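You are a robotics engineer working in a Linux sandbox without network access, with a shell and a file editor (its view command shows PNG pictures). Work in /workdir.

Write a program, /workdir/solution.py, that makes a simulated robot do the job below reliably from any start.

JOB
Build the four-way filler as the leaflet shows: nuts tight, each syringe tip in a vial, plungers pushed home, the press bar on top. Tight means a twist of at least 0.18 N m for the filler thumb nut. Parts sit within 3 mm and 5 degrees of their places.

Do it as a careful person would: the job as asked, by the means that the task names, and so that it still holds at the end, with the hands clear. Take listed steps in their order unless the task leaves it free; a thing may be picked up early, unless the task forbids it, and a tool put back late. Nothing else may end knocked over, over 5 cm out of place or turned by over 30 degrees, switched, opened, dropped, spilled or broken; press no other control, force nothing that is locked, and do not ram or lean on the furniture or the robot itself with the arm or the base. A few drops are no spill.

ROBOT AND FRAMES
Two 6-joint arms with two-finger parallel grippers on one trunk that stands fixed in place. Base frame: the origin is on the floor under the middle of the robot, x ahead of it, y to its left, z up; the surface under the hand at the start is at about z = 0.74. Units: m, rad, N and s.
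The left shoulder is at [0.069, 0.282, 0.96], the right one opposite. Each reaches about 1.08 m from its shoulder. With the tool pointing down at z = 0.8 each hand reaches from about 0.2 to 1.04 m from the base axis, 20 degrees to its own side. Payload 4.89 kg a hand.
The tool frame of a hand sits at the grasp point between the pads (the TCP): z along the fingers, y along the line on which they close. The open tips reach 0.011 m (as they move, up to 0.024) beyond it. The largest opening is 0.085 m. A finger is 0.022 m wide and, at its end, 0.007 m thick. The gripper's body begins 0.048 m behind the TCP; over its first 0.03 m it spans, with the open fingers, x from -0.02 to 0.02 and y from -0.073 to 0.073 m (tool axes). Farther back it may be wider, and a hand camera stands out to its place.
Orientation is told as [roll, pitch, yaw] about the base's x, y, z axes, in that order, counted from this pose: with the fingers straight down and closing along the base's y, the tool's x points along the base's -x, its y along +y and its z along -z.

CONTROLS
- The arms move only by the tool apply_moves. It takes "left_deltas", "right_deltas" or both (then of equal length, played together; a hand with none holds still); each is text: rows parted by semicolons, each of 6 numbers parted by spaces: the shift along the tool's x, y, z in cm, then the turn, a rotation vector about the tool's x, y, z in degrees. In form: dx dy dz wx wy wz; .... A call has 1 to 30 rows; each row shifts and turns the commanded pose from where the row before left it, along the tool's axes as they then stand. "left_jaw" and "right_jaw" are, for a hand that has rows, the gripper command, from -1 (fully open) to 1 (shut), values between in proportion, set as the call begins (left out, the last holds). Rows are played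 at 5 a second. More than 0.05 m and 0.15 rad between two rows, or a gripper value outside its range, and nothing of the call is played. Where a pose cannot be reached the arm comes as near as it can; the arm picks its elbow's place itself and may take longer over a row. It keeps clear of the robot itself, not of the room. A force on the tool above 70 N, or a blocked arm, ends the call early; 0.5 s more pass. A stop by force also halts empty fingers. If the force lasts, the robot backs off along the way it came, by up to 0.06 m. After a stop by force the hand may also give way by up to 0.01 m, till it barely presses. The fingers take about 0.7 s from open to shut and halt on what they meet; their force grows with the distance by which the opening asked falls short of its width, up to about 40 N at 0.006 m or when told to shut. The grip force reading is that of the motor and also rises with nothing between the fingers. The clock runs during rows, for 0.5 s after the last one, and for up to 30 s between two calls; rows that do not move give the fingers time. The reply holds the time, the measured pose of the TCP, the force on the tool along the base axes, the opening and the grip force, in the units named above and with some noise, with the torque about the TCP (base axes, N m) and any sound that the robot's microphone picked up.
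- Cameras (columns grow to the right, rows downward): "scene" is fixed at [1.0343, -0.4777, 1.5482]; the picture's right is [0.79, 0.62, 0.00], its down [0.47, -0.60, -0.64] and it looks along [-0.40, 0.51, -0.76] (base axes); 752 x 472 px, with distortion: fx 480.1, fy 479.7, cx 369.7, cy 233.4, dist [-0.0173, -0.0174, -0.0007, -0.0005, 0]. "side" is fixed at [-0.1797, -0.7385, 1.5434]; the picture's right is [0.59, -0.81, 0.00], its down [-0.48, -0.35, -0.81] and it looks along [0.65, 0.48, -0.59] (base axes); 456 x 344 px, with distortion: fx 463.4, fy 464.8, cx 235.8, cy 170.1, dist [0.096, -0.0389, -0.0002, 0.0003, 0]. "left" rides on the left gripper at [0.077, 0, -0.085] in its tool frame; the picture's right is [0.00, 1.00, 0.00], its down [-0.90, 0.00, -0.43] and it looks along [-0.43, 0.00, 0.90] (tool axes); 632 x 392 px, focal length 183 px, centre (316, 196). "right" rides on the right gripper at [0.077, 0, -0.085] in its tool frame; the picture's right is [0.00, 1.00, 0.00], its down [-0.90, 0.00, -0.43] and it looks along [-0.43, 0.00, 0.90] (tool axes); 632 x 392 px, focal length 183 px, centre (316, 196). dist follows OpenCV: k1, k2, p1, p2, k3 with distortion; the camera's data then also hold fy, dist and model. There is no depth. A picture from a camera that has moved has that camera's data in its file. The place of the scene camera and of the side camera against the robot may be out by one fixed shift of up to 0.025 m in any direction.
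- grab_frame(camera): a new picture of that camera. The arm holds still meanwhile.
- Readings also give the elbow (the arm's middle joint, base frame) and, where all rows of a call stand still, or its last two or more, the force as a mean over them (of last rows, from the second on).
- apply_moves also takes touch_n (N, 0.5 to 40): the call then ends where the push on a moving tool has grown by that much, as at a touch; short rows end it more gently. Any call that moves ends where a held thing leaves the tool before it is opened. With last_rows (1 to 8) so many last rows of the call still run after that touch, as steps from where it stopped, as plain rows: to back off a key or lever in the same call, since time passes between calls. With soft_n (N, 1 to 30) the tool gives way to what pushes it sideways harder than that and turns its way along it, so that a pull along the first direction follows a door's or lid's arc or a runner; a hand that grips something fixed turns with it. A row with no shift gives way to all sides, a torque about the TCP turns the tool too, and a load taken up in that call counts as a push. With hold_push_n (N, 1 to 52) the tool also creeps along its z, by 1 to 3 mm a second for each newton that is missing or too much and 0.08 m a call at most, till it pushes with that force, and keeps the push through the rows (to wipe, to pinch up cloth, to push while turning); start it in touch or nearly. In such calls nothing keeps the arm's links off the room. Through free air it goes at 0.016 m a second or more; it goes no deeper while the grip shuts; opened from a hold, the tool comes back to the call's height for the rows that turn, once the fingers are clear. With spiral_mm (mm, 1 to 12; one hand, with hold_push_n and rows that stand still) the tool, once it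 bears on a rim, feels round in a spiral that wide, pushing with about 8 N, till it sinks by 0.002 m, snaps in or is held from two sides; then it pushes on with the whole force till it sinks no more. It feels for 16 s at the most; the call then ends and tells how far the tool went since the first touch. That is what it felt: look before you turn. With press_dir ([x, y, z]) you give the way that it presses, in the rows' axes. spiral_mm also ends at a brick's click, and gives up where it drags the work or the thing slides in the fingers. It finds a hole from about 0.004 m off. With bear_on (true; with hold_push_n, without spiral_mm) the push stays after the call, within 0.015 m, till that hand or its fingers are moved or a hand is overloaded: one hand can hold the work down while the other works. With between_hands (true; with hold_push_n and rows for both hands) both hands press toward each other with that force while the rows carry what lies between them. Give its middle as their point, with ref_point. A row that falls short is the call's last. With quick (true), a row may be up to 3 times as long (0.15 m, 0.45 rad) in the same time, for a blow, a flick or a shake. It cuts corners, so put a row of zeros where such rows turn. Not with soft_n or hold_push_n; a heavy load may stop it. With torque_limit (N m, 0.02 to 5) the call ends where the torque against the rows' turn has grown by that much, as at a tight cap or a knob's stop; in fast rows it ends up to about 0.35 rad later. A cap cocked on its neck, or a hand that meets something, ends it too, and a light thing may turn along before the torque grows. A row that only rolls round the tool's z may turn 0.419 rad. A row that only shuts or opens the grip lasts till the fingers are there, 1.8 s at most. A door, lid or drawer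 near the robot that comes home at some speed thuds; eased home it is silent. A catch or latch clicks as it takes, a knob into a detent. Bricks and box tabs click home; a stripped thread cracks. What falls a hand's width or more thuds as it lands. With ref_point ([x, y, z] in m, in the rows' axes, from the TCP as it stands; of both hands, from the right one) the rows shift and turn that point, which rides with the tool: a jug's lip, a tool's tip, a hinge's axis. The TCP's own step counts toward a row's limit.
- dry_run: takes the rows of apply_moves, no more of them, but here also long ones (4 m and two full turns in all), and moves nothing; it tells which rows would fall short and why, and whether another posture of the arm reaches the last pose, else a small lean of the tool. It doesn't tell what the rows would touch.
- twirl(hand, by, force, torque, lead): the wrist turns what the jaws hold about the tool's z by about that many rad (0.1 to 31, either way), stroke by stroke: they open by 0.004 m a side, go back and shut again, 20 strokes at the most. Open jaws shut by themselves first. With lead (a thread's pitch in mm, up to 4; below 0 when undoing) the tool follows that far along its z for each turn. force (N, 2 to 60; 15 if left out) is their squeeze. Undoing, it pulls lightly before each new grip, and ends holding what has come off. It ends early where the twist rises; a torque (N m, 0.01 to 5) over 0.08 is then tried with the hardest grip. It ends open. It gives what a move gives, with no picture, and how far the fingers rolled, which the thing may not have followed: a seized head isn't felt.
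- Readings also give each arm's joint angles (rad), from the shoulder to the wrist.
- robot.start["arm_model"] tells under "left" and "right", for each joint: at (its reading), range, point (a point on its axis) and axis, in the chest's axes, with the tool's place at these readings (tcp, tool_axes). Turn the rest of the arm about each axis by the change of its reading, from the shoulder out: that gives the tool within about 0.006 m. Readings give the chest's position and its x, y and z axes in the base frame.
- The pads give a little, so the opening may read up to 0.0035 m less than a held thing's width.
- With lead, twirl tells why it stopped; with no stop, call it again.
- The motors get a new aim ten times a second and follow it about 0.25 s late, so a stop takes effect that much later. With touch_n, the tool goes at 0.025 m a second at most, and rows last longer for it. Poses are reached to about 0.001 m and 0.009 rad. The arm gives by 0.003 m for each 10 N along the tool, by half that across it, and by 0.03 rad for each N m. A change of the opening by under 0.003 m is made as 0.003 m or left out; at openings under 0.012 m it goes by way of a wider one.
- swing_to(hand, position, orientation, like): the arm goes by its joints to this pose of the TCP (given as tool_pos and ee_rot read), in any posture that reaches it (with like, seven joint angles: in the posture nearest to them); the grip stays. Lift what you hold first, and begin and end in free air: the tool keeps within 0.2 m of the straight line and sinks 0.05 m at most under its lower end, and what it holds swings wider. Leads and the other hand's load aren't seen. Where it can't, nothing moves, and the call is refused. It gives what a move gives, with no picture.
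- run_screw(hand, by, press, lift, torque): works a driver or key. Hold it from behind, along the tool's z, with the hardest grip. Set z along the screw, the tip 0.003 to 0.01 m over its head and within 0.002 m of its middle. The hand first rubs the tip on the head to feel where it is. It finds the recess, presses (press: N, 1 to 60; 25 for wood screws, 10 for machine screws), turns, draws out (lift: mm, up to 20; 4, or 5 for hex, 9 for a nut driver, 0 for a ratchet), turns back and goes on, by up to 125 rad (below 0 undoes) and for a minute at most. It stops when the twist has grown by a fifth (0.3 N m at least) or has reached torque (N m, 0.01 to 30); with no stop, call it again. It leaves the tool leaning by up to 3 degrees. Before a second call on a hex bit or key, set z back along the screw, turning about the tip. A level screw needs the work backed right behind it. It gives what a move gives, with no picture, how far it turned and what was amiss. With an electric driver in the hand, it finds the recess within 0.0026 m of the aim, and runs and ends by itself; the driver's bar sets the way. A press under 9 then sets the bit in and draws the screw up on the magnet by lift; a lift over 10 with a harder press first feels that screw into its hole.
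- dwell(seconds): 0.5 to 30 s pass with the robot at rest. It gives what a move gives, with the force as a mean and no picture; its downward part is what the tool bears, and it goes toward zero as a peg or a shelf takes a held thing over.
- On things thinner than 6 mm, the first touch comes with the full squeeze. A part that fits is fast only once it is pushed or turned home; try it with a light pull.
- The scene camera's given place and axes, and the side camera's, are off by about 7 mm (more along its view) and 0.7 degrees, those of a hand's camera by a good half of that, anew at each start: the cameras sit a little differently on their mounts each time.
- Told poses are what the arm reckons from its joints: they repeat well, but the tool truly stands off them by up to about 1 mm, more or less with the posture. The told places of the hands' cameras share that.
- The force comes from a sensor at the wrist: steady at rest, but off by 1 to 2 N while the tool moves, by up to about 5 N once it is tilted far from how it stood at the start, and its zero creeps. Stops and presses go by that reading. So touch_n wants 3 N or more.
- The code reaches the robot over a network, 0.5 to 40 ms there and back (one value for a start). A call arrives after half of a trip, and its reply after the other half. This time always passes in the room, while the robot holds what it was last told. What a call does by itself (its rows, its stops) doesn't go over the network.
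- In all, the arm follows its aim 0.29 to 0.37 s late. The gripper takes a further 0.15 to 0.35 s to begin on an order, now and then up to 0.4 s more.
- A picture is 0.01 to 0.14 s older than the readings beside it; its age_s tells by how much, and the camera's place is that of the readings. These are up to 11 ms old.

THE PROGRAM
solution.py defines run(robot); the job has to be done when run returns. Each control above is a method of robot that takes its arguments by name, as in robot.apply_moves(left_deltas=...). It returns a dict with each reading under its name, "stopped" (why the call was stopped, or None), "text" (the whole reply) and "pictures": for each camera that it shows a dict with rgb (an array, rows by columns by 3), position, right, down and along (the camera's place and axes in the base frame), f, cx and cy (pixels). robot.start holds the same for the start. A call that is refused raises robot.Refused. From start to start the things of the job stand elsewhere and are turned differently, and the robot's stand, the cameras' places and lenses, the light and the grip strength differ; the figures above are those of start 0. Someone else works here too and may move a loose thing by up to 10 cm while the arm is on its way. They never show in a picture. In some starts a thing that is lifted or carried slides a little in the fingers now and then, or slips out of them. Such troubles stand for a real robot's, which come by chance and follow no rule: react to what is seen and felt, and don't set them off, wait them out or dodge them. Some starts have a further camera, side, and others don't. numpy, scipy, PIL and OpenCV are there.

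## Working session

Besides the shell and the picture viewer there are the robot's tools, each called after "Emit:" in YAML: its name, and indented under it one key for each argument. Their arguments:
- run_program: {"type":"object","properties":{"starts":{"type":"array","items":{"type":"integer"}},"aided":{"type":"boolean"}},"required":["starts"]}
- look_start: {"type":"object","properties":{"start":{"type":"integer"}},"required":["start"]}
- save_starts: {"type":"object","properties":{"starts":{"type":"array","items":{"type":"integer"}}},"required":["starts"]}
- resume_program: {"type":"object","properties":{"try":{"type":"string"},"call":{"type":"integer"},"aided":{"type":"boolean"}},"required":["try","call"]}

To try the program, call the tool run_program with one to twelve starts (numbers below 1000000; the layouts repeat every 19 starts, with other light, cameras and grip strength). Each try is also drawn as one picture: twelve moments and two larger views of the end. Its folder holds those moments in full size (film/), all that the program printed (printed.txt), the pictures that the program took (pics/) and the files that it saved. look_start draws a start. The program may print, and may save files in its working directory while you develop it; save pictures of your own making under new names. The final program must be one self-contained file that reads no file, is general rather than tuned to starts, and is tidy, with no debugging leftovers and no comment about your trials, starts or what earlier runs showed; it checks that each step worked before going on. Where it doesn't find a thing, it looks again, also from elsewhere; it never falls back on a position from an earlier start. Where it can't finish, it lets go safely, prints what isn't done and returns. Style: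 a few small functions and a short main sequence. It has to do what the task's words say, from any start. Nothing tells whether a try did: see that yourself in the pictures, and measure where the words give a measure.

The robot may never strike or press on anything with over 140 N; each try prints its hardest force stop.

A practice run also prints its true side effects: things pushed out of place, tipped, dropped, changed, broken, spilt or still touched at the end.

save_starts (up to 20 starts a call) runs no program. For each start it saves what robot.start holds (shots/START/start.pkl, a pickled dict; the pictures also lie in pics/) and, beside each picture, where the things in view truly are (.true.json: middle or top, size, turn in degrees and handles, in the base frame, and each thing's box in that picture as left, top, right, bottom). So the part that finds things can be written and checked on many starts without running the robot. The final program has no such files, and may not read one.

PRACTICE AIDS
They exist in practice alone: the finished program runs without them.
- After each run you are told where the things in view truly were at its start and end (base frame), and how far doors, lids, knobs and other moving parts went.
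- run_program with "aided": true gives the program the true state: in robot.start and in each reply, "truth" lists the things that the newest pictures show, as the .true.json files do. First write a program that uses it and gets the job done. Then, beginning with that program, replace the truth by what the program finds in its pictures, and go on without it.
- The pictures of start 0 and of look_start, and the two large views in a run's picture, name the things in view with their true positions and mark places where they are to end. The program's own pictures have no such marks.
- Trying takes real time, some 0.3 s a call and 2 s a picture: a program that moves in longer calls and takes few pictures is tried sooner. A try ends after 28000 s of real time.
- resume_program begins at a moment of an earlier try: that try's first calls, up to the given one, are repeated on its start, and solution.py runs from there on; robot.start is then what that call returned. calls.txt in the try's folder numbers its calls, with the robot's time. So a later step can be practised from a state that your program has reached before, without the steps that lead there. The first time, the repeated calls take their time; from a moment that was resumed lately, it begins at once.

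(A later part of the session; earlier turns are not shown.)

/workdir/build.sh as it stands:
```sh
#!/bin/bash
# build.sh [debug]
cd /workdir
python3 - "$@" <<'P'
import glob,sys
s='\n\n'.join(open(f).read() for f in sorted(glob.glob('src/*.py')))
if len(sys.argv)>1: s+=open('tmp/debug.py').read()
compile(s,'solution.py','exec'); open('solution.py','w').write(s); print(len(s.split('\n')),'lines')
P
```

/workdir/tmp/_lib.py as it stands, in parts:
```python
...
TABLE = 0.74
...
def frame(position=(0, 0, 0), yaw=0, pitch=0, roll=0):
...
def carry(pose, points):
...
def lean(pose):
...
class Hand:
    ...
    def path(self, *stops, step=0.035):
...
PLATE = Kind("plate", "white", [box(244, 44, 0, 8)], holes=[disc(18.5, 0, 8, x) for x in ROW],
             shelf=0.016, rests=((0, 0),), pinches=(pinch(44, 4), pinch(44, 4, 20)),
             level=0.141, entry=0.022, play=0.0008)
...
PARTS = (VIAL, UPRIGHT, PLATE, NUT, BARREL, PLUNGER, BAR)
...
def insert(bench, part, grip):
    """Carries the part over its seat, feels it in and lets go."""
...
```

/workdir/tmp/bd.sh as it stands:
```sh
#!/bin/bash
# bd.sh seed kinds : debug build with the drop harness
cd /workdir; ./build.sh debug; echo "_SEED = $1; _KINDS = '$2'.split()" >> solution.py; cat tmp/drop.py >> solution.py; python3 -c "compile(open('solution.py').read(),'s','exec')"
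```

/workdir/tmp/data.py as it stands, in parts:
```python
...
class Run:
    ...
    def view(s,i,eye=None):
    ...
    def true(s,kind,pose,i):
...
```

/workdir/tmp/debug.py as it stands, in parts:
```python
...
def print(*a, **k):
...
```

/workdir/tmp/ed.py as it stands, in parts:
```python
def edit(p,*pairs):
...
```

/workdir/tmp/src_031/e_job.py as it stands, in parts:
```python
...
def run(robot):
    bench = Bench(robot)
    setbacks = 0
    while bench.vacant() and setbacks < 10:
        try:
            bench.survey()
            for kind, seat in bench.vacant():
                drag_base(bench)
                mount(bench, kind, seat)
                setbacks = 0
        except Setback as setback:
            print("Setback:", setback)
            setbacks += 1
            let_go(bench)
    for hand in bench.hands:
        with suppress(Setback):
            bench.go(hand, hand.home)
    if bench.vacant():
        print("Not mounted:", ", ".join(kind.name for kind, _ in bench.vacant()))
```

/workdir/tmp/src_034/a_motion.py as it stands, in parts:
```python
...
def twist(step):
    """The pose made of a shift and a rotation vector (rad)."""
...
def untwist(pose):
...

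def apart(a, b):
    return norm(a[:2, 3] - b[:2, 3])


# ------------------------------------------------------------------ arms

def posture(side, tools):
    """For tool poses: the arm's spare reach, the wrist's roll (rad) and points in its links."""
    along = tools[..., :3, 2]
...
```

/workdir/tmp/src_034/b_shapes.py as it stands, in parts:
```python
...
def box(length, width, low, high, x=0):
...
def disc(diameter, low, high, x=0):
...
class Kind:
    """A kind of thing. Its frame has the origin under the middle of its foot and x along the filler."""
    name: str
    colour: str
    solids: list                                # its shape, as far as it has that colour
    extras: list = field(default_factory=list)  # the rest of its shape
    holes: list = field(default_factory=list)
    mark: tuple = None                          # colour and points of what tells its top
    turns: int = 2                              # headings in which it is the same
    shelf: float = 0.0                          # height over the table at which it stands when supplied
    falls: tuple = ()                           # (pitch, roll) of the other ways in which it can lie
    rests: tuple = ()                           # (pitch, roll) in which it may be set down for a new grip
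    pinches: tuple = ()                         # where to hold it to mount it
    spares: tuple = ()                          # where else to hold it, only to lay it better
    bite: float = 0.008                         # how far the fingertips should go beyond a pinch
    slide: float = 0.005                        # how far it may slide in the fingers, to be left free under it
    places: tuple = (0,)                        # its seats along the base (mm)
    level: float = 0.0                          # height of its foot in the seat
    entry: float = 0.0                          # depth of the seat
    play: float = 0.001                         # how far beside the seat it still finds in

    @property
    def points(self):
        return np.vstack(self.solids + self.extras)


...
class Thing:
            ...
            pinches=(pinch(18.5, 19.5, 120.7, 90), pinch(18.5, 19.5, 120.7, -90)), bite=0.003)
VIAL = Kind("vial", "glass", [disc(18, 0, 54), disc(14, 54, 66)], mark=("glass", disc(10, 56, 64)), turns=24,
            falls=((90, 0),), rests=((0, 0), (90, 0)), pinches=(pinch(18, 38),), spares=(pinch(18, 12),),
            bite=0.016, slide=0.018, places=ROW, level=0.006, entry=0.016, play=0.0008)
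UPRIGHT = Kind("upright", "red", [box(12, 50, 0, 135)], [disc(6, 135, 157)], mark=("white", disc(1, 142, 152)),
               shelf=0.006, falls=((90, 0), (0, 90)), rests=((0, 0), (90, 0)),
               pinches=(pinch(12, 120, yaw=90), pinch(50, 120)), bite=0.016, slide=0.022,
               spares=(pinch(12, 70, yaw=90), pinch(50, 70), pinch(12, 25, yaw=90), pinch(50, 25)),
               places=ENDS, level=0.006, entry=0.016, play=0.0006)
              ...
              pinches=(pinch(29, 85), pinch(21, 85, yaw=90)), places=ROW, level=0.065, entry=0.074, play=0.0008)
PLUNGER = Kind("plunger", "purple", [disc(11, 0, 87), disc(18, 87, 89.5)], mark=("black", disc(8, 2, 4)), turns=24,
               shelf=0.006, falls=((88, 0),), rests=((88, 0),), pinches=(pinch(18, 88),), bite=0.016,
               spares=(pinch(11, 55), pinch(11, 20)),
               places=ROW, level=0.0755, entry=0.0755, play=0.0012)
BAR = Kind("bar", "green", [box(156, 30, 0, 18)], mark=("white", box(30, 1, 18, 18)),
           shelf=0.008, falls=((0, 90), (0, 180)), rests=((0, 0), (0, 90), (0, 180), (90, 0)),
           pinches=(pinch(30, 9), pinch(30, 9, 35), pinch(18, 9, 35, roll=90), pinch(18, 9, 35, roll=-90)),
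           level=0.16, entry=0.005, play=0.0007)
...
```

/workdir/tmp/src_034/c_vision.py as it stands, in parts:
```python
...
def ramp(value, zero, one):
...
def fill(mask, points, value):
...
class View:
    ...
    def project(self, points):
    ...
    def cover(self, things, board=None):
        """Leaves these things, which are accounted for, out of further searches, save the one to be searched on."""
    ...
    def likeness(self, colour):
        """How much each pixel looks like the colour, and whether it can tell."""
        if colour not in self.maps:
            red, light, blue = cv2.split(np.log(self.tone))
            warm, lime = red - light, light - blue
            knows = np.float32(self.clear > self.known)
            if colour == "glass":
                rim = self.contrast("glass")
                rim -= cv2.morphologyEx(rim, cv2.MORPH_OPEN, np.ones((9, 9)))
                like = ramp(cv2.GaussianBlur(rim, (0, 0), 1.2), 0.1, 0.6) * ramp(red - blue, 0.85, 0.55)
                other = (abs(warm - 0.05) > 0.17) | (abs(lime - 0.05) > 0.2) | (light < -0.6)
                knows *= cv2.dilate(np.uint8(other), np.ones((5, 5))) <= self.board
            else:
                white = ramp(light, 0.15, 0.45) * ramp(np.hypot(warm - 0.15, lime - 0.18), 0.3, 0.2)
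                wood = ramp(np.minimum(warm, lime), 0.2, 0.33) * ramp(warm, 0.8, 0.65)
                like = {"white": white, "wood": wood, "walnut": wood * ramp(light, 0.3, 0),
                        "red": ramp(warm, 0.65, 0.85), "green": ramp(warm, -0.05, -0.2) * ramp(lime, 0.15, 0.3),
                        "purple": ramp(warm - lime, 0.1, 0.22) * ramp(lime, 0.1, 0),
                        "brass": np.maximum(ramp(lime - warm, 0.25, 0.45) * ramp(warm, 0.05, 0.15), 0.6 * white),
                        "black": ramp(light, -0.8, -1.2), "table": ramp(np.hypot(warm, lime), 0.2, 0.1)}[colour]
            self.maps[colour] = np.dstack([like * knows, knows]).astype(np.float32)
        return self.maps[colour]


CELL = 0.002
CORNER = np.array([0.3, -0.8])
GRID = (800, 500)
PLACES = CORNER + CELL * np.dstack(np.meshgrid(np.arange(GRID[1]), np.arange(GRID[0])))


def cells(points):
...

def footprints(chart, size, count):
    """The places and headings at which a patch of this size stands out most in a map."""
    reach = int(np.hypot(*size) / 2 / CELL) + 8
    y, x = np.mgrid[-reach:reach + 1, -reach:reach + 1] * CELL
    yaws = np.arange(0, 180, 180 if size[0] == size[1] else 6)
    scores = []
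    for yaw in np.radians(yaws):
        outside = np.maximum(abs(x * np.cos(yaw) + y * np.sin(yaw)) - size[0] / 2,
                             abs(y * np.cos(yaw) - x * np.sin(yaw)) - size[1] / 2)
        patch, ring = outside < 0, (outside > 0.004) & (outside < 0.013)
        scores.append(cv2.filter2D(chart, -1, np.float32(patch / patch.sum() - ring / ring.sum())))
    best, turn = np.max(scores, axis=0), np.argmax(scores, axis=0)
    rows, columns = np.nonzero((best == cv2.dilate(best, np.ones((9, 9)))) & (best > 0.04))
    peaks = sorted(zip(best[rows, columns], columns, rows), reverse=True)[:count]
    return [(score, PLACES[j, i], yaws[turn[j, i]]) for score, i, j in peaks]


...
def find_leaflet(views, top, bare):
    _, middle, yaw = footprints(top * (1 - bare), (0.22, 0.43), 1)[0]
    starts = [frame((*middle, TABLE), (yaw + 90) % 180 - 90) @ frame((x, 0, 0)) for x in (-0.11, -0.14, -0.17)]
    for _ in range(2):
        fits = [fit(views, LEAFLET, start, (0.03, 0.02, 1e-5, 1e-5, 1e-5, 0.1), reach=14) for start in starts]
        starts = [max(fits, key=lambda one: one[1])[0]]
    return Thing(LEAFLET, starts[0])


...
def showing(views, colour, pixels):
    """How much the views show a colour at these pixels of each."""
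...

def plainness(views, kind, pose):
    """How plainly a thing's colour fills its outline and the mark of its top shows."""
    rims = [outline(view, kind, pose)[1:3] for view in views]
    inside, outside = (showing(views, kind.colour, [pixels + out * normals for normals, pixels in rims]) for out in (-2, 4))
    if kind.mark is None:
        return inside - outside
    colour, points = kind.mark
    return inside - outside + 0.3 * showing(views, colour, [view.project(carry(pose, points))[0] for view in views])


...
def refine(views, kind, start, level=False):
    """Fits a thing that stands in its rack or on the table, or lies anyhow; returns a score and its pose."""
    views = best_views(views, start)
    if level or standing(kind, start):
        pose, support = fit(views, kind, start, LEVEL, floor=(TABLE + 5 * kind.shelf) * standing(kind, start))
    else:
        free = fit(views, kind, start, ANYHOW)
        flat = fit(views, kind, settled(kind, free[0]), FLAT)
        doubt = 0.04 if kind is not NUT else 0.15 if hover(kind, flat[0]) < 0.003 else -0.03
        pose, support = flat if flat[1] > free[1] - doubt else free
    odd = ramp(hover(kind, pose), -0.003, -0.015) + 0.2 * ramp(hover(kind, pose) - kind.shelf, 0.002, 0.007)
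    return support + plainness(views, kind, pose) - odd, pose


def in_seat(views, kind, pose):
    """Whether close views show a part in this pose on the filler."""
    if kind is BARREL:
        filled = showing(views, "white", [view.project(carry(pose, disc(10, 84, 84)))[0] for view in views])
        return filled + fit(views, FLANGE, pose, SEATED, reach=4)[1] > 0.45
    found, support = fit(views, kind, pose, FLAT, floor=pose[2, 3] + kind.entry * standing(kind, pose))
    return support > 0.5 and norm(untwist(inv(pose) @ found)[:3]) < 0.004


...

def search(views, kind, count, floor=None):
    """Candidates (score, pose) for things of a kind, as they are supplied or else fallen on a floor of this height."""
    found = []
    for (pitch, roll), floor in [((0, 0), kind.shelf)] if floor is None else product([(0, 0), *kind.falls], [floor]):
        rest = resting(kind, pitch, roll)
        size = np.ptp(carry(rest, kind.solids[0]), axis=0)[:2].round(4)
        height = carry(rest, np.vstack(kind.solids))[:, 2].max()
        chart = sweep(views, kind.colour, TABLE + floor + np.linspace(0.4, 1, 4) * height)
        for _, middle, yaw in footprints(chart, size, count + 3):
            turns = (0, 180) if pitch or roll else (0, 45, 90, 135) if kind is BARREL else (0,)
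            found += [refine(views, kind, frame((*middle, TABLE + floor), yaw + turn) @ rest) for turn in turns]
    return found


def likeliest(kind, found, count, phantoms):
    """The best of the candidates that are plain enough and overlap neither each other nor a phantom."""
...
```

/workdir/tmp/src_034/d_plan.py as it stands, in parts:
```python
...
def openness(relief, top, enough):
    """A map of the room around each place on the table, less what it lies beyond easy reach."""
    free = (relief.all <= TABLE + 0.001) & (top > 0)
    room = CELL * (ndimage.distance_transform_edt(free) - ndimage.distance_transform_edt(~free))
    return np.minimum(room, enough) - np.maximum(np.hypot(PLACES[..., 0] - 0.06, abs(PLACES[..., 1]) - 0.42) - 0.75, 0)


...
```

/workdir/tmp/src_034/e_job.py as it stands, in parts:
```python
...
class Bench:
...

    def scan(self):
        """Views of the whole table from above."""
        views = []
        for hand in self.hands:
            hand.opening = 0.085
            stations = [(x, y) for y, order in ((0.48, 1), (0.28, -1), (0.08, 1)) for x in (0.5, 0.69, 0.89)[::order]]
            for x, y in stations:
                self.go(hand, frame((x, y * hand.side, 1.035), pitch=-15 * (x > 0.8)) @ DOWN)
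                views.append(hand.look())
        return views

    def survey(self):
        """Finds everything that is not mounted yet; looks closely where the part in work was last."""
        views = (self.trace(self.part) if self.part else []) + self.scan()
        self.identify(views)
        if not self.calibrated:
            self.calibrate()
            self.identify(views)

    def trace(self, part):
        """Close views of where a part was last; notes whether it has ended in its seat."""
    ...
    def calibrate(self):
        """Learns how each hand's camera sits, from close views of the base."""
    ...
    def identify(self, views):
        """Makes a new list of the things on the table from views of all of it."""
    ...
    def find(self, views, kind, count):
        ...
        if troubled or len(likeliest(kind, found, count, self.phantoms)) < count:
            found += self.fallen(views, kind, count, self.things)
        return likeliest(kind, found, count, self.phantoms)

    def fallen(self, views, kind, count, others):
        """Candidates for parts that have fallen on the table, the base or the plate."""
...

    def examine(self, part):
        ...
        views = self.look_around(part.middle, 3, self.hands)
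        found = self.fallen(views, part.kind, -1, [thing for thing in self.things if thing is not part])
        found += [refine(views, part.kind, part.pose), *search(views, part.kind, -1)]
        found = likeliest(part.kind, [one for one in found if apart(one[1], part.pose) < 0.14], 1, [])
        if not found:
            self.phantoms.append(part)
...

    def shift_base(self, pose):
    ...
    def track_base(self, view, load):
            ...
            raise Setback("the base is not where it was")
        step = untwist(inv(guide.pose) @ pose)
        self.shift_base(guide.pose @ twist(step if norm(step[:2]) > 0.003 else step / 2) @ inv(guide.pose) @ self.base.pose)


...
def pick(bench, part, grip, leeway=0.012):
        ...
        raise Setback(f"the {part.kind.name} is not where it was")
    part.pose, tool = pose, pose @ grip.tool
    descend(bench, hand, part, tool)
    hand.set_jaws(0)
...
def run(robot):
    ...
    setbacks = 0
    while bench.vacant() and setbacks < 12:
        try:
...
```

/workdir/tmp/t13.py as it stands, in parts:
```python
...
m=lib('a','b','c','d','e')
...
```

```bash
cd /workdir && python3 - <<'E'
import sys; sys.path.insert(0,'tmp')
from ed import edit
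edit('src/b_shapes.py',
('''    mark: tuple = None                          # colour and points of what tells its top''',
 '''    mark: tuple = None                          # what tells its ends apart: a colour, points on it and points beside it'''),
('''VIAL = Kind("vial", "glass", [disc(18, 0, 54), disc(14, 54, 66)], mark=("glass", disc(10, 56, 64)), turns=24,
            falls''','''VIAL = Kind("vial", "glass", [disc(18, 0, 54), disc(14, 54, 66)],
            mark=("glass", disc(10, 56, 64), disc(60, 56, 64)), turns=24,
            falls'''),
('''[disc(6, 135, 157)], mark=("white", disc(1, 142, 152)),
''','''[disc(6, 135, 157)],
               mark=("steel", disc(1, 143, 152), disc(26, 144, 152)),
'''),
('''[disc(11, 0, 87), disc(18, 87, 89.5)], mark=("black", disc(8, 2, 4)), turns=24,''',
 '''[disc(11, 0, 87), disc(18, 87, 89.5)],
               mark=("black", disc(8, 2, 4), disc(40, 2, 4)), turns=24,'''),
('''mark=("white", box(30, 1, 18, 18)),''','''mark=("white", box(30, 1, 18, 18), box(30, 20, 18, 18)),'''))
edit('src/c_vision.py',
('1.2), 0.1, 0.6)','1.2), 0.05, 0.4)'),
('''                        "black": ramp(light, -0.8, -1.2), "table": ramp(''','''                        "steel": ramp(np.hypot(warm - 0.22, lime - 0.19), 0.2, 0.12),
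                        "black": ramp(light, -0.8, -1.2), "table": ramp('''),
('''def plainness(views, kind, pose):
    """How plainly a thing's colour fills its outline and the mark of its top shows."""
''','''def marked(views, kind, pose):
    """How plainly a thing's mark shows; the bar's stripe counts against the pose where it should show and does not."""
    views = [view for view in views if kind is not BAR or (inv(pose) @ view.camera)[2, 3] > 0.05]
    if not (kind.mark and views):
        return 0.0
    colour, *sets = kind.mark
    on, beside = (showing(views, colour, [view.project(carry(pose, points))[0] for view in views]) for points in sets)
    return on - beside - 0.2 * (kind is BAR)


def plainness(views, kind, pose):
    """How plainly a thing's colour fills its outline and its mark shows."""
'''),
('''    if kind.mark is None:
        return inside - outside
    colour, points = kind.mark
    return inside - outside + 0.3 * showing(views, colour, [view.project(carry(pose, points))[0] for view in views])
''','''    return inside - outside + 0.3 * marked(views, kind, pose)
'''),
('''        pose, support = flat if flat[1] > free[1] - doubt else free
''','''        pose, support = flat if flat[1] > free[1] - doubt else free
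        if kind in (UPRIGHT, BAR):
            flipped = pose @ frame(2 * kind.solids[0].mean(0), roll=180)
            pose = max(pose, flipped, key=lambda one: marked(views, kind, one))
'''),
('''PLACES = CORNER + CELL * np.dstack(np.meshgrid(np.arange(GRID[1]), np.arange(GRID[0])))
''','''PLACES = CORNER + CELL * np.dstack(np.meshgrid(np.arange(GRID[1]), np.arange(GRID[0])))
REMOTE = np.hypot(PLACES[..., 0] - 0.06, abs(PLACES[..., 1]) - 0.42)    # distance from the nearer shoulder
'''),
('''def footprints(chart, size, count):''','''def footprints(chart, size, count, within=1.08):'''),
('''& (best > 0.04))''','''& (best > 0.04) & (REMOTE < within))'''),
('''(0.22, 0.43), 1)[0]''','''(0.22, 0.43), 1, np.inf)[0]'''))
edit('src/d_plan.py',('np.maximum(np.hypot(PLACES[..., 0] - 0.06, abs(PLACES[..., 1]) - 0.42) - 0.75, 0)','np.maximum(REMOTE - 0.75, 0)'))
E
cat > tmp/t41.py <<'E'
from t13 import *
import os
for kn in sys.argv[1:]:
  K={k.name:k for k in m.PARTS}[kn]
  for d in sorted(glob.glob('runs/0*_start*')):
    if d[5:8] not in('028','030','031','034') or not os.path.exists(d+'/dbg.pkl'): continue
    R=Run(m,d); last=None
    for f in R.F:
        if f['kind']==kn and f['who']=='examine': last=f
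        if f['kind']==kn and f['who']=='plan' and last is not None:
            p=f['things'][f['part']][1]; vs=[R.view(i) for i in last['views']]; last=None
            for v in vs: v.cover([m.Thing(R.K[t[0]],t[1]) for i,t in enumerate(f['things']) if i!=f['part']])
            q=p@m.frame(2*K.solids[0].mean(0),roll=180)
            t=R.true(K,p,vs[0].no)[1]
            print(d[5:],vs[0].no,'lean %.0f'%m.lean(p),t and t['tilt'],'%.2f/%.2f'%(m.marked(vs,K,p),m.marked(vs,K,q)),end=' || ')
  print()
E
python3 tmp/t41.py bar upright
```

```text
028_start0 149 lean 14 12 0.67/0.00 || 028_start1 93 lean 0 0 0.63/0.00 || 028_start12 107 lean 0 0 0.67/0.00 || 028_start13 89 lean 0 0 0.67/0.00 || 028_start16 113 lean 7 0 0.66/0.00 || 028_start5 147 lean 1 3 0.67/0.00 || 028_start6 102 lean 0 0 0.67/0.00 || 028_start8 102 lean 90 90 0.29/-0.20 || 028_start8 106 lean 90 90 0.00/-0.20 || 028_start9 113 lean 0 0 0.67/0.00 || 030_start21 103 lean 90 90 0.58/0.00 || 030_start21 106 lean 90 90 0.00/-0.20 || 030_start22 107 lean 3 0 0.67/0.00 || 030_start23 93 lean 6 6 0.50/0.00 || 030_start26 95 lean 0 0 0.67/0.00 || 030_start29 152 lean 11 12 0.67/0.00 || 030_start30 98 lean 12 11 0.65/0.00 || 030_start33 97 lean 0 0 0.67/0.00 || 030_start34 106 lean 0 0 0.67/0.00 || 030_start36 103 lean 12 13 0.67/0.00 || 031_start0 451 lean 12 12 0.67/0.00 || 031_start0 475 lean 9 7 0.56/0.00 || 031_start3 354 lean 0 0 0.67/0.00 || 031_start3 379 lean 0 0 0.67/0.00 || 031_start4 236 lean 6 6 0.67/0.00 || 031_start4 260 lean 88 90 0.67/-0.20 || 031_start4 265 lean 90 90 0.00/-0.20 || 031_start8 315 lean 90 90 0.21/-0.20 || 031_start8 320 lean 90 90 0.00/-0.20 || 031_start8 369 lean 90 90 -0.20/0.00 || 031_start8 375 lean 10 180 -0.20/0.00 || 031_start8 401 lean 177 180 0.00/-0.20 || 031_start8 406 lean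 90 90 0.00/-0.20 || 034_start38 99 lean 13 None 0.67/0.00 || 034_start39 99 lean 7 None 0.67/0.00 || 034_start43 172 lean 2 None 0.67/0.00 || 034_start44 101 lean 0 None 0.67/0.00 || 034_start46 248 lean 90 None 0.00/-0.20 || 034_start46 253 lean 90 None 0.00/-0.20 || 034_start47 93 lean 0 None 0.67/0.00 || 034_start50 120 lean 0 None 0.67/0.00 || 034_start51 145 lean 0 None 0.67/0.00 || 034_start54 104 lean 7 None 0.67/0.00 || 034_start56 137 lean 0 None 0.67/0.00 || 
031_start0 184 lean 90 90 0.62/-0.00 || 031_start0 189 lean 90 90 0.42/-0.00 || 031_start1 99 lean 90 90 0.45/-0.00 || 031_start1 123 lean 90 90 0.40/0.00 || 031_start1 146 lean 90 90 0.43/-0.00 || 031_start1 169 lean 90 90 0.46/-0.00 || 031_start2 186 lean 90 90 0.62/-0.01 || 031_start2 215 lean 90 90 0.56/-0.00 || 031_start4 84 lean 90 90 0.37/-0.00 || 031_start6 180 lean 90 90 0.56/-0.00 || 031_start6 185 lean 90 90 0.46/-0.00 || 031_start7 108 lean 98 82 -0.00/-0.01 || 031_start7 134 lean 90 90 0.66/0.11 || 034_start43 79 lean 84 None 0.08/0.50 || 034_start43 108 lean 90 None 0.64/0.00 || 034_start43 112 lean 90 None 0.65/0.00 || 034_start56 70 lean 90 None 0.62/-0.01 || 034_start56 75 lean 90 None 0.74/-0.00 || 
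```

```bash
cd /workdir && python3 - <<'E'
import sys; sys.path.insert(0,'tmp')
from ed import edit
edit('src/a_motion.py',('''def apart(a, b):
    return norm(a[:2, 3] - b[:2, 3])
''','''def apart(a, b):
    return norm(a[:2, 3] - b[:2, 3])


def blend(old, new):
    """Halfway to a new estimate of a pose, or all the way where the thing has plainly moved."""
    return new if apart(old, new) > 0.004 else old @ twist(untwist(inv(old) @ new) / 2)
'''))
edit('src/c_vision.py',
('knows = np.float32(self.clear > self.known)','knows = np.float32(self.clear if colour == "steel" else self.clear > self.known)'),
('''    return support > 0.5 and norm(untwist(inv(pose) @ found)[:3]) < 0.004''',
'''    upside_down = kind is BAR and marked(views, kind, pose) < 0
    return support > 0.5 and norm(untwist(inv(pose) @ found)[:3]) < 0.004 and not upside_down'''))
edit('src/e_job.py',
('''    def scan(self):
        """Views of the whole table from above."""''','''    def scan(self, aside):
        """Views of the whole table from above, from places so far nearer, lower and more to the side."""'''),
('''frame((x, y * hand.side, 1.035), pitch''','''frame((x - aside, (y + aside) * hand.side, 1.035 - aside), pitch'''),
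('''        views = (self.trace(self.part) if self.part else []) + self.scan()
        self.identify(views)
        if not self.calibrated:
            self.calibrate()
            self.identify(views)
''','''        close = self.trace(self.part) if self.part else []
        for aside in (0, 0.09, 0.045):
            views = close + self.scan(aside)
            self.identify(views)
            if not self.calibrated:
                self.calibrate()
                self.identify(views)
            if sum(thing.kind in PARTS for thing in self.things) == sum(len(kind.places) for kind in PARTS):
                break
'''),
('''        step = untwist(inv(guide.pose) @ pose)
        self.shift_base(guide.pose @ twist(step if norm(step[:2]) > 0.003 else step / 2) @ inv(guide.pose) @ self.base.pose)
''','''        self.shift_base(blend(guide.pose, pose) @ inv(guide.pose) @ self.base.pose)
'''),
('''    part.pose, tool = pose, pose @ grip.tool
''','''    part.pose = blend(grip.start, pose)
    tool = part.pose @ grip.tool
'''),('setbacks < 12','setbacks < 10'))
E
cat tmp/t26.py; python3 tmp/t41.py upright
```

```text
# t26.py run... : replay the survey after each drop/slip offline and compare the fallen part with the truth
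from t13 import *
import re,time,zlib
def replay(d,only=None):
    R=Run(m,d); L=open(d+'/log.txt').read()
    for call,kind in re.findall(r'(\d+) +\d+ PRINT Setback: the (\w+) (?:was dropped|slipped)',L):
        if only and kind not in only: continue
        call=int(call); idx=[i for i,v in enumerate(R.V) if v['call']>call][:21]
        f=[f for f in R.F if f['who']=='plan' and f['views'][0]<idx[0]][-1]
        things,part,relief,top,H=state(m,R,f); K=part.kind
        b=m.Bench.__new__(m.Bench); b.things=things; b.base=[t for t in things if t.kind is m.BASE][0]; b.calibrated=True; b.phantoms=[]
        b.racks,b.felt,b.top=pickle.loads(zlib.decompress(f['maps'])); b.hands=H
        for h in H: h.load=None
        ff=[g for g in R.F if g['who']=='find' and g['kind']==kind and g['views'][0]>=idx[0] and g['views'][0]<=idx[-1]]
        before=[t for t in things if t.kind is K and t.seat is None and t is not part]
        if ff: part.pose=ff[0]['start']
        b.part=part; vs=[R.view(i) for i in idx]
        b.things=[t for t in things if t.kind is not K or t.seat is not None]
        for v in vs: v.cover(b.things)
        count=len(K.places)-sum(t.kind is K for t in b.mounted); t0=time.time()
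        old=m.likeliest; S={}
        def lk(k,found,c,ph): S['f']=found; return old(k,found,c,ph)
        m.likeliest=lk; got=b.find(vs,K,count); m.likeliest=old
        more=old(K,S['f'],count+1,[]); sc=lambda t:max(s for s,p in S['f'] if p is t.pose)
        T=[t for i in range(idx[0],min(idx[-1]+12,len(R.V))) for t in R.V[i]['truth'] or [] if t['name'].split()[-1]==kind and R.V[i]['call']<call+62]
        out=[]
        for t in more:
            if any(np.linalg.norm(t.middle-o.middle)<.01 for o in before): continue
            c=m.carry(t.pose,((K.points.min(0)+K.points.max(0))/2)[None])[0]
            n=min(T,key=lambda u:np.linalg.norm(c-u['centre'])) if T else None
            out.append(f"{sc(t):.2f}@{np.round(c*1000).astype(int)}L{m.lean(t.pose):.0f}"+(f" err{np.linalg.norm(c-n['centre'])*1000:.0f} L{n['tilt']}" if n and np.linalg.norm(c-n['centre'])<.06 else ''))
        print(d[5:],call,kind,len(got),'/',count,' | '.join(out),f'{time.time()-t0:.0f}s',flush=True)
        yield b,vs,got,R
if __name__=='__main__':
    for d in sys.argv[2:]:
        for _ in replay('runs/'+d,None if sys.argv[1]=='all' else sys.argv[1].split(',')): pass
031_start0 184 lean 90 90 0.35/-0.00 || 031_start0 189 lean 90 90 0.42/-0.00 || 031_start1 99 lean 90 90 0.45/0.12 || 031_start1 123 lean 90 90 0.40/0.10 || 031_start1 146 lean 90 90 0.43/0.11 || 031_start1 169 lean 90 90 0.46/0.09 || 031_start2 186 lean 90 90 0.62/-0.01 || 031_start2 215 lean 90 90 0.56/-0.00 || 031_start4 84 lean 90 90 0.37/-0.00 || 031_start6 180 lean 90 90 0.46/-0.01 || 031_start6 185 lean 90 90 0.46/-0.00 || 031_start7 108 lean 98 82 -0.03/0.59 || 031_start7 134 lean 90 90 0.66/0.11 || 034_start43 79 lean 84 None 0.08/0.27 || 034_start43 108 lean 90 None 0.64/0.00 || 034_start43 112 lean 90 None 0.65/0.00 ||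 034_start56 70 lean 90 None 0.68/-0.02 || 034_start56 75 lean 90 None 0.74/-0.00 || 
```

```bash
cd /workdir && time python3 tmp/t26.py vial,plunger,bar 031_start0 031_start1 031_start2 031_start3 031_start4 031_start6 031_start7 031_start8 2>&1 | cut -c1-220
```

```text
031_start0 114 vial 2 / 2 1.29@[745  -7 771]L90 err1 L90 | 0.81@[912 291 795]L0 err22 L0 5s
031_start0 1490 plunger 2 / 2 0.99@[658 234 807]L0 | 0.77@[658 234 785]L0 9s
031_start0 1866 bar 1 / 1 0.99@[ 475 -271  752]L11 err2 L7 13s
031_start1 108 vial 3 / 3 1.53@[693 -35 750]L90 err1 L90 6s
031_start2 73 vial 4 / 4 1.16@[ 759 -123  769]L90 err6 L90 | 0.86@[734 302 746]L90 err29 L0 6s
031_start3 114 vial 2 / 2 1.45@[677 -68 795]L0 err0 L0 | 0.61@[516 318 795]L0 err22 L0 5s
031_start3 1133 plunger 2 / 2 1.18@[630 260 791]L0 err47 L0 8s
031_start3 1269 bar 1 / 1 1.71@[ 447 -432  752]L12 err3 L0 | 1.26@[ 460 -411  753]L12 err25 L0 13s
031_start4 107 vial 2 / 2 0.65@[732 -16 795]L0 err16 L0 | 0.63@[755 322 747]L90 err38 L0 6s
031_start4 698 plunger 2 / 2 1.47@[721  67 785]L0 | 0.66@[722  66 807]L0 9s
031_start4 829 bar 1 / 1 1.71@[ 568 -343  755]L90 err0 L90 15s
031_start6 142 vial 1 / 1 1.37@[847  85 795]L0 err0 L0 5s
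031_start7 74 vial 4 / 4 1.52@[625  58 751]L92 err3 L90 | 0.74@[774 137 795]L0 err22 L0 6s
031_start8 113 vial 4 / 4 1.18@[624 -15 773]L0 err1 L0 | 0.65@[789 385 795]L0 err22 L0 6s
031_start8 1112 plunger 3 / 3 1.50@[802   3 785]L0 | 0.72@[802   3 807]L0 10s
031_start8 1272 bar 1 / 1 1.01@[ 849 -102  778]L90 err1 L90 | 0.68@[ 830 -116  778]L90 err24 L90 13s
real	2m21.689s
user	2m45.021s
sys	0m5.580s
```

```bash
cd /workdir && python3 - <<'E'
import sys; sys.path.insert(0,'tmp')
from ed import edit
edit('src/c_vision.py',
('def footprints(chart, size, count, within=1.08):','def footprints(chart, size, count, area):'),
('''    """The places and headings at which a patch of this size stands out most in a map."""''',
 '''    """The places in an area, and the headings, at which a patch of this size stands out most in a map."""'''),
('& (REMOTE < within))','& area)'),
('(0.22, 0.43), 1, np.inf)[0]','(0.22, 0.43), 1, top > 0)[0]'),
('''def search(views, kind, count, floor=None):
    """Candidates (score, pose) for things of a kind, as they are supplied or else fallen on a floor of this height."""
    found = []
''','''def around(thing, margin):
    """The area of the table's map that lies so near a thing."""
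    area = np.ones(GRID, np.uint8)
    fill(area, cells(carry(thing.pose, thing.kind.points)), 0)
    return CELL * cv2.distanceTransform(area, cv2.DIST_L2, 3) < margin


def search(views, kind, count, area=REMOTE < 1.08, floor=None):
    """Candidates (score, pose) for things of a kind, as they are supplied or else fallen on a floor of this height."""
    found = []
'''),
('footprints(chart, size, count + 3)','footprints(chart, size, count + 3, area)'))
edit('src/e_job.py',
('found += self.fallen(views, kind, count, self.things)','found += self.fallen(views, kind, count, self.things, REMOTE < 1.08)'),
('def fallen(self, views, kind, count, others):','def fallen(self, views, kind, count, others, area):'),
('''        found = []
        for board in [thing for thing in self.mounted if thing.kind is PLATE] + [self.base, None]:
            for view in views:
                view.cover(others, board)
            found += search(views, kind, count, carry(board.pose, board.kind.points)[:, 2].max() - TABLE if board else 0)
        return found
''','''        found = []
        for board in [thing for thing in self.mounted if thing.kind is PLATE] + [self.base]:
            for view in views:
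                view.cover(others, board)
            floor = carry(board.pose, board.kind.points)[:, 2].max() - TABLE
            found += search(views, kind, 0, area & around(board, 0.02), floor)
        for view in views:
            view.cover(others)
        return found + search(views, kind, count, area, 0)
'''),
('''        found = self.fallen(views, part.kind, -1, [thing for thing in self.things if thing is not part])
        found += [refine(views, part.kind, part.pose), *search(views, part.kind, -1)]
        found = likeliest(part.kind, [one for one in found if apart(one[1], part.pose) < 0.14], 1, [])
''','''        area = around(part, 0.11)
        found = self.fallen(views, part.kind, -1, [thing for thing in self.things if thing is not part], area)
        found += [refine(views, part.kind, part.pose), *search(views, part.kind, -1, area)]
        found = likeliest(part.kind, found, 1, [])
'''))
edit('src/c_vision.py',("""REMOTE = np.hypot(PLACES[..., 0] - 0.06, abs(PLACES[..., 1]) - 0.42)    # distance from the nearer shoulder
""","""REMOTE = np.hypot(PLACES[..., 0] - 0.06, abs(PLACES[..., 1]) - 0.42)    # distance from the nearer shoulder
IN_REACH = REMOTE < 1.08
"""),('area=REMOTE < 1.08','area=IN_REACH'))
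edit('src/e_job.py',('REMOTE < 1.08','IN_REACH'))
E
time python3 tmp/t26.py all 031_start0 031_start1 031_start2 031_start3 031_start4 031_start6 031_start7 031_start8 2>&1 | cut -c1-200
```

```text
031_start0 114 vial 2 / 2 1.29@[745  -7 771]L90 err1 L90 5s
031_start0 907 upright 2 / 2 1.70@[ 847 -144  747]L90 err2 L90 | 0.95@[ 836 -134  766]L90 err26 L90 9s
031_start0 1036 plate 1 / 1 1.76@[ 634 -274  763]L2 err1 L2 5s
031_start0 1151 nut 1 / 1 1.04@[563  56 749]L180 err1 L180 21s
031_start0 1301 barrel 2 / 2 1.39@[762 347 789]L0 err1 L1 14s
031_start0 1490 plunger 2 / 2 0.85@[658 234 791]L0 6s
031_start0 1866 bar 1 / 1 0.96@[ 475 -271  751]L7 err2 L7 11s
031_start1 108 vial 3 / 3 1.53@[693 -35 750]L90 err1 L90 5s
031_start1 241 upright 1 / 1 1.92@[739  26 756]L90 err1 L90 | 0.68@[733   2 783]L90 err37 L90 8s
031_start2 73 vial 4 / 4 1.16@[ 759 -123  769]L90 err6 L90 | 0.86@[734 302 746]L90 err29 L0 5s
031_start2 918 upright 2 / 2 1.74@[ 907 -332  747]L90 err1 L90 | 0.79@[ 887 -330  764]L90 err26 L90 8s
031_start2 979 upright 2 / 2 1.86@[ 788 -616  746]L90 err0 L90 | 0.81@[ 779 -606  764]L91 err23 L90 9s
031_start2 1082 plate 1 / 1 1.75@[ 654 -424  760]L0 err1 L0 | 1.25@[ 648 -385  760]L0 err40 L0 4s
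031_start2 1191 nut 0 / 1  20s
031_start2 1444 barrel 4 / 4 1.63@[855  51 749]L88 err1 L88 16s
031_start2 1544 barrel 2 / 2 1.69@[674  96 751]L85 err1 L85 14s
031_start3 114 vial 2 / 2 1.45@[677 -68 795]L0 err0 L0 5s
031_start3 439 upright 2 / 2 1.50@[ 661 -256  818]L0 err1 L0 | 0.62@[ 661 -257  840]L0 err23 L0 10s
031_start3 729 plate 1 / 1 1.82@[ 607 -353  764]L2 err1 L2 | 1.08@[ 604 -373  764]L0 err20 L2 5s
031_start3 840 nut 1 / 1 1.05@[493 -31 748]L0 err1 L0 22s
031_start3 949 barrel 2 / 2 1.58@[548   2 750]L88 err1 L88 12s
031_start3 1133 plunger 2 / 2 1.18@[630 260 791]L0 err47 L0 6s
031_start3 1269 bar 1 / 1 1.71@[ 447 -432  752]L12 err3 L0 | 1.26@[ 460 -411  753]L12 err25 L0 10s
031_start4 107 vial 2 / 2 0.65@[732 -16 795]L0 err16 L0 | 0.63@[755 322 747]L90 err38 L0 5s
031_start4 186 upright 2 / 2 1.96@[ 792 -181  746]L90 err1 L90 | 0.85@[ 773 -202  765]L90 err34 L90 9s
031_start4 294 plate 1 / 1 1.81@[ 701 -355  759]L7 err1 L7 | 1.39@[ 695 -394  763]L7 err40 L7 4s
031_start4 379 nut 2 / 2 1.36@[ 567 -141  748]L0 err0 L0 20s
031_start4 531 barrel 1 / 1 1.47@[823 288 789]L0 err1 L2 | 0.62@[1020 -327  750]L85 11s
031_start4 698 plunger 2 / 2 1.47@[721  67 785]L0 7s
031_start4 829 bar 1 / 1 1.71@[ 568 -343  755]L90 err0 L90 10s
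031_start6 142 vial 1 / 1 1.37@[847  85 795]L0 err0 L0 4s
031_start6 431 upright 1 / 1 1.83@[919 -83 747]L90 err1 L90 8s
031_start6 537 plate 1 / 1 1.80@[ 776 -230  763]L2 err1 L2 5s
031_start6 652 nut 0 / 1  19s
031_start6 933 barrel 2 / 2 1.68@[705 123 750]L88 13s
031_start7 74 vial 4 / 4 1.52@[625  58 751]L92 err3 L90 5s
031_start7 276 upright 1 / 1 1.61@[ 641 -260  773]L82 err0 L82 9s
031_start7 430 plate 1 / 1 1.77@[ 706 -234  744]L0 err0 L0 4s
031_start7 541 nut 1 / 1 1.11@[629 -65 749]L47 err1 L42 20s
031_start7 683 barrel 1 / 1 1.24@[716  23 771]L85 err1 L82 12s
031_start8 113 vial 4 / 4 1.18@[624 -15 773]L0 err1 L0 5s
031_start8 457 upright 2 / 2 1.59@[781  29 818]L0 err1 L0 9s
031_start8 675 plate 1 / 1 1.70@[789 -78 759]L23 err3 L165 4s
031_start8 863 nut 1 / 1 1.35@[ 646 -185  748]L0 err1 L0 20s
031_start8 983 barrel 1 / 1 1.57@[854 260 750]L88 err1 L88 13s
031_start8 1112 plunger 3 / 3 1.50@[802   3 785]L0 | 0.72@[802   3 807]L0 8s
031_start8 1272 bar 1 / 1 1.01@[ 849 -102  778]L90 err1 L90 | 0.68@[ 830 -116  778]L90 err24 L90 14s
real	8m10.327s
user	9m28.133s
sys	0m18.485s
```

```bash
cd /workdir && cat tmp/t25.py; python3 tmp/t25.py 031_start4:vial 031_start0:plunger 031_start8:plate 2>&1 | tail -5; grep -n -A14 "DROP vial" runs/031_start4/log.txt | grep -v leaflet| cut -c1-200
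```

```text
# t25.py run:kind ... : the close views after the drop, cropped around the true place of the fallen part
from t13 import *
import re
IM=[]
for a in sys.argv[1:]:
    d,kind=a.split(':'); R=Run(m,'runs/'+d); L=open('runs/'+d+'/log.txt').read()
    call=int(re.search(r'(\d+) +\d+ DROP '+kind,L)[1]); idx=[i for i,v in enumerate(R.V) if v['call']>call][:21]
    T=[t for i in idx for t in R.V[i]['truth'] or [] if t['name'].split()[-1]==kind and t['tilt']>10]
    if not T: print(a,'not in view'); continue
    c=np.array(T[0]['centre']); print(a,idx[0],T[0])
    vs=[R.view(i) for i in idx]; vs=m.best_views(vs,m.frame(c),4)
    for v in vs:
        p=v.project(c[None])[0][0]; size=130; sc=2.9; x0,y0=np.round(p-size/2).astype(int)
        IM.append(cv2.warpAffine(v.rgb,np.float32([[sc,0,-x0*sc],[0,sc,-y0*sc]]),(int(size*sc),int(size*sc)),flags=cv2.INTER_CUBIC))
save('tmp/o.png',grid(IM,4))
031_start4:vial not in view
031_start0:plunger not in view
031_start8:plate 141 {'name': 'syringe plate', 'centre': [0.79, -0.078, 0.756], 'size': [0.244, 0.044, 0.008], 'yaw': 87.0, 'tilt': 165, 'foot_top_z': [0.74, 0.773]}
54: 107   281 DROP vial 10 14 [732.  -15.7 832.2]
55- 107   281 PRINT Setback: the vial was dropped by the harness
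56- 116   304   fit in_seat vial v40 sup 0.72 pl 0.37 moved[-0.3 -0.2 -1.7] err[-0.   0.2 -1.7] tilt 0.0/0
57- 116   304 in_seat True
62- 155   376   found plate 1.84[,693.6,-413.9,760.,]L0 err[ 0.6 -0.9  0. ] tilt 0.0/0 yaw -0.2
63- 155   376   found bar 2.02[,559.1,-448.9,757.5]L8 err[ 1.1 -0.9 -0.5] tilt 7.6/6 yaw 0.3
64- 155   376   found upright 1.48[,856.5,-328.8,813.5]L0 1.41[,870.7,-391.2,813.5]L0 
65- 155   376   found plunger 1.24[720.,103.8,789.5]L0 1.24[711.5,151.7,789.5]L0 1.16[694.9,245.6,789.5]L0 1.12[703.7,198.1,789.5]L0 
66- 155   376   found barrel 1.52[821.2,285.5,793.,]L0 1.48[817.7,237.6,793.,]L0 1.43[810.,142.2,793.,]L0 1.38[814.1,189.7,793.,]L0 
67- 155   376   found nut 1.42[,900.6,-133.5,751.3]L0 1.40[,559.,-160.7,751.5]L0 
68- 155   376   found vial 1.30[727.7,319.1,767.,]L0 err[0.7 0.1 0. ] tilt 0.0/0
```

View /workdir/tmp/o.png

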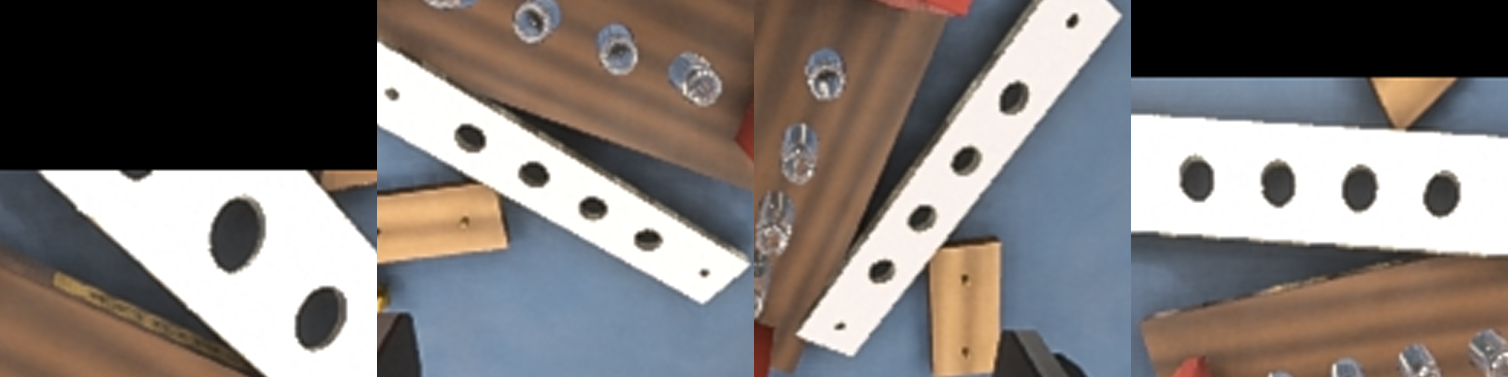

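```bash
cd /workdir && tmp/bd.sh 5 "vial upright plate nut barrel plunger bar"
```

```text
1536 lines
```

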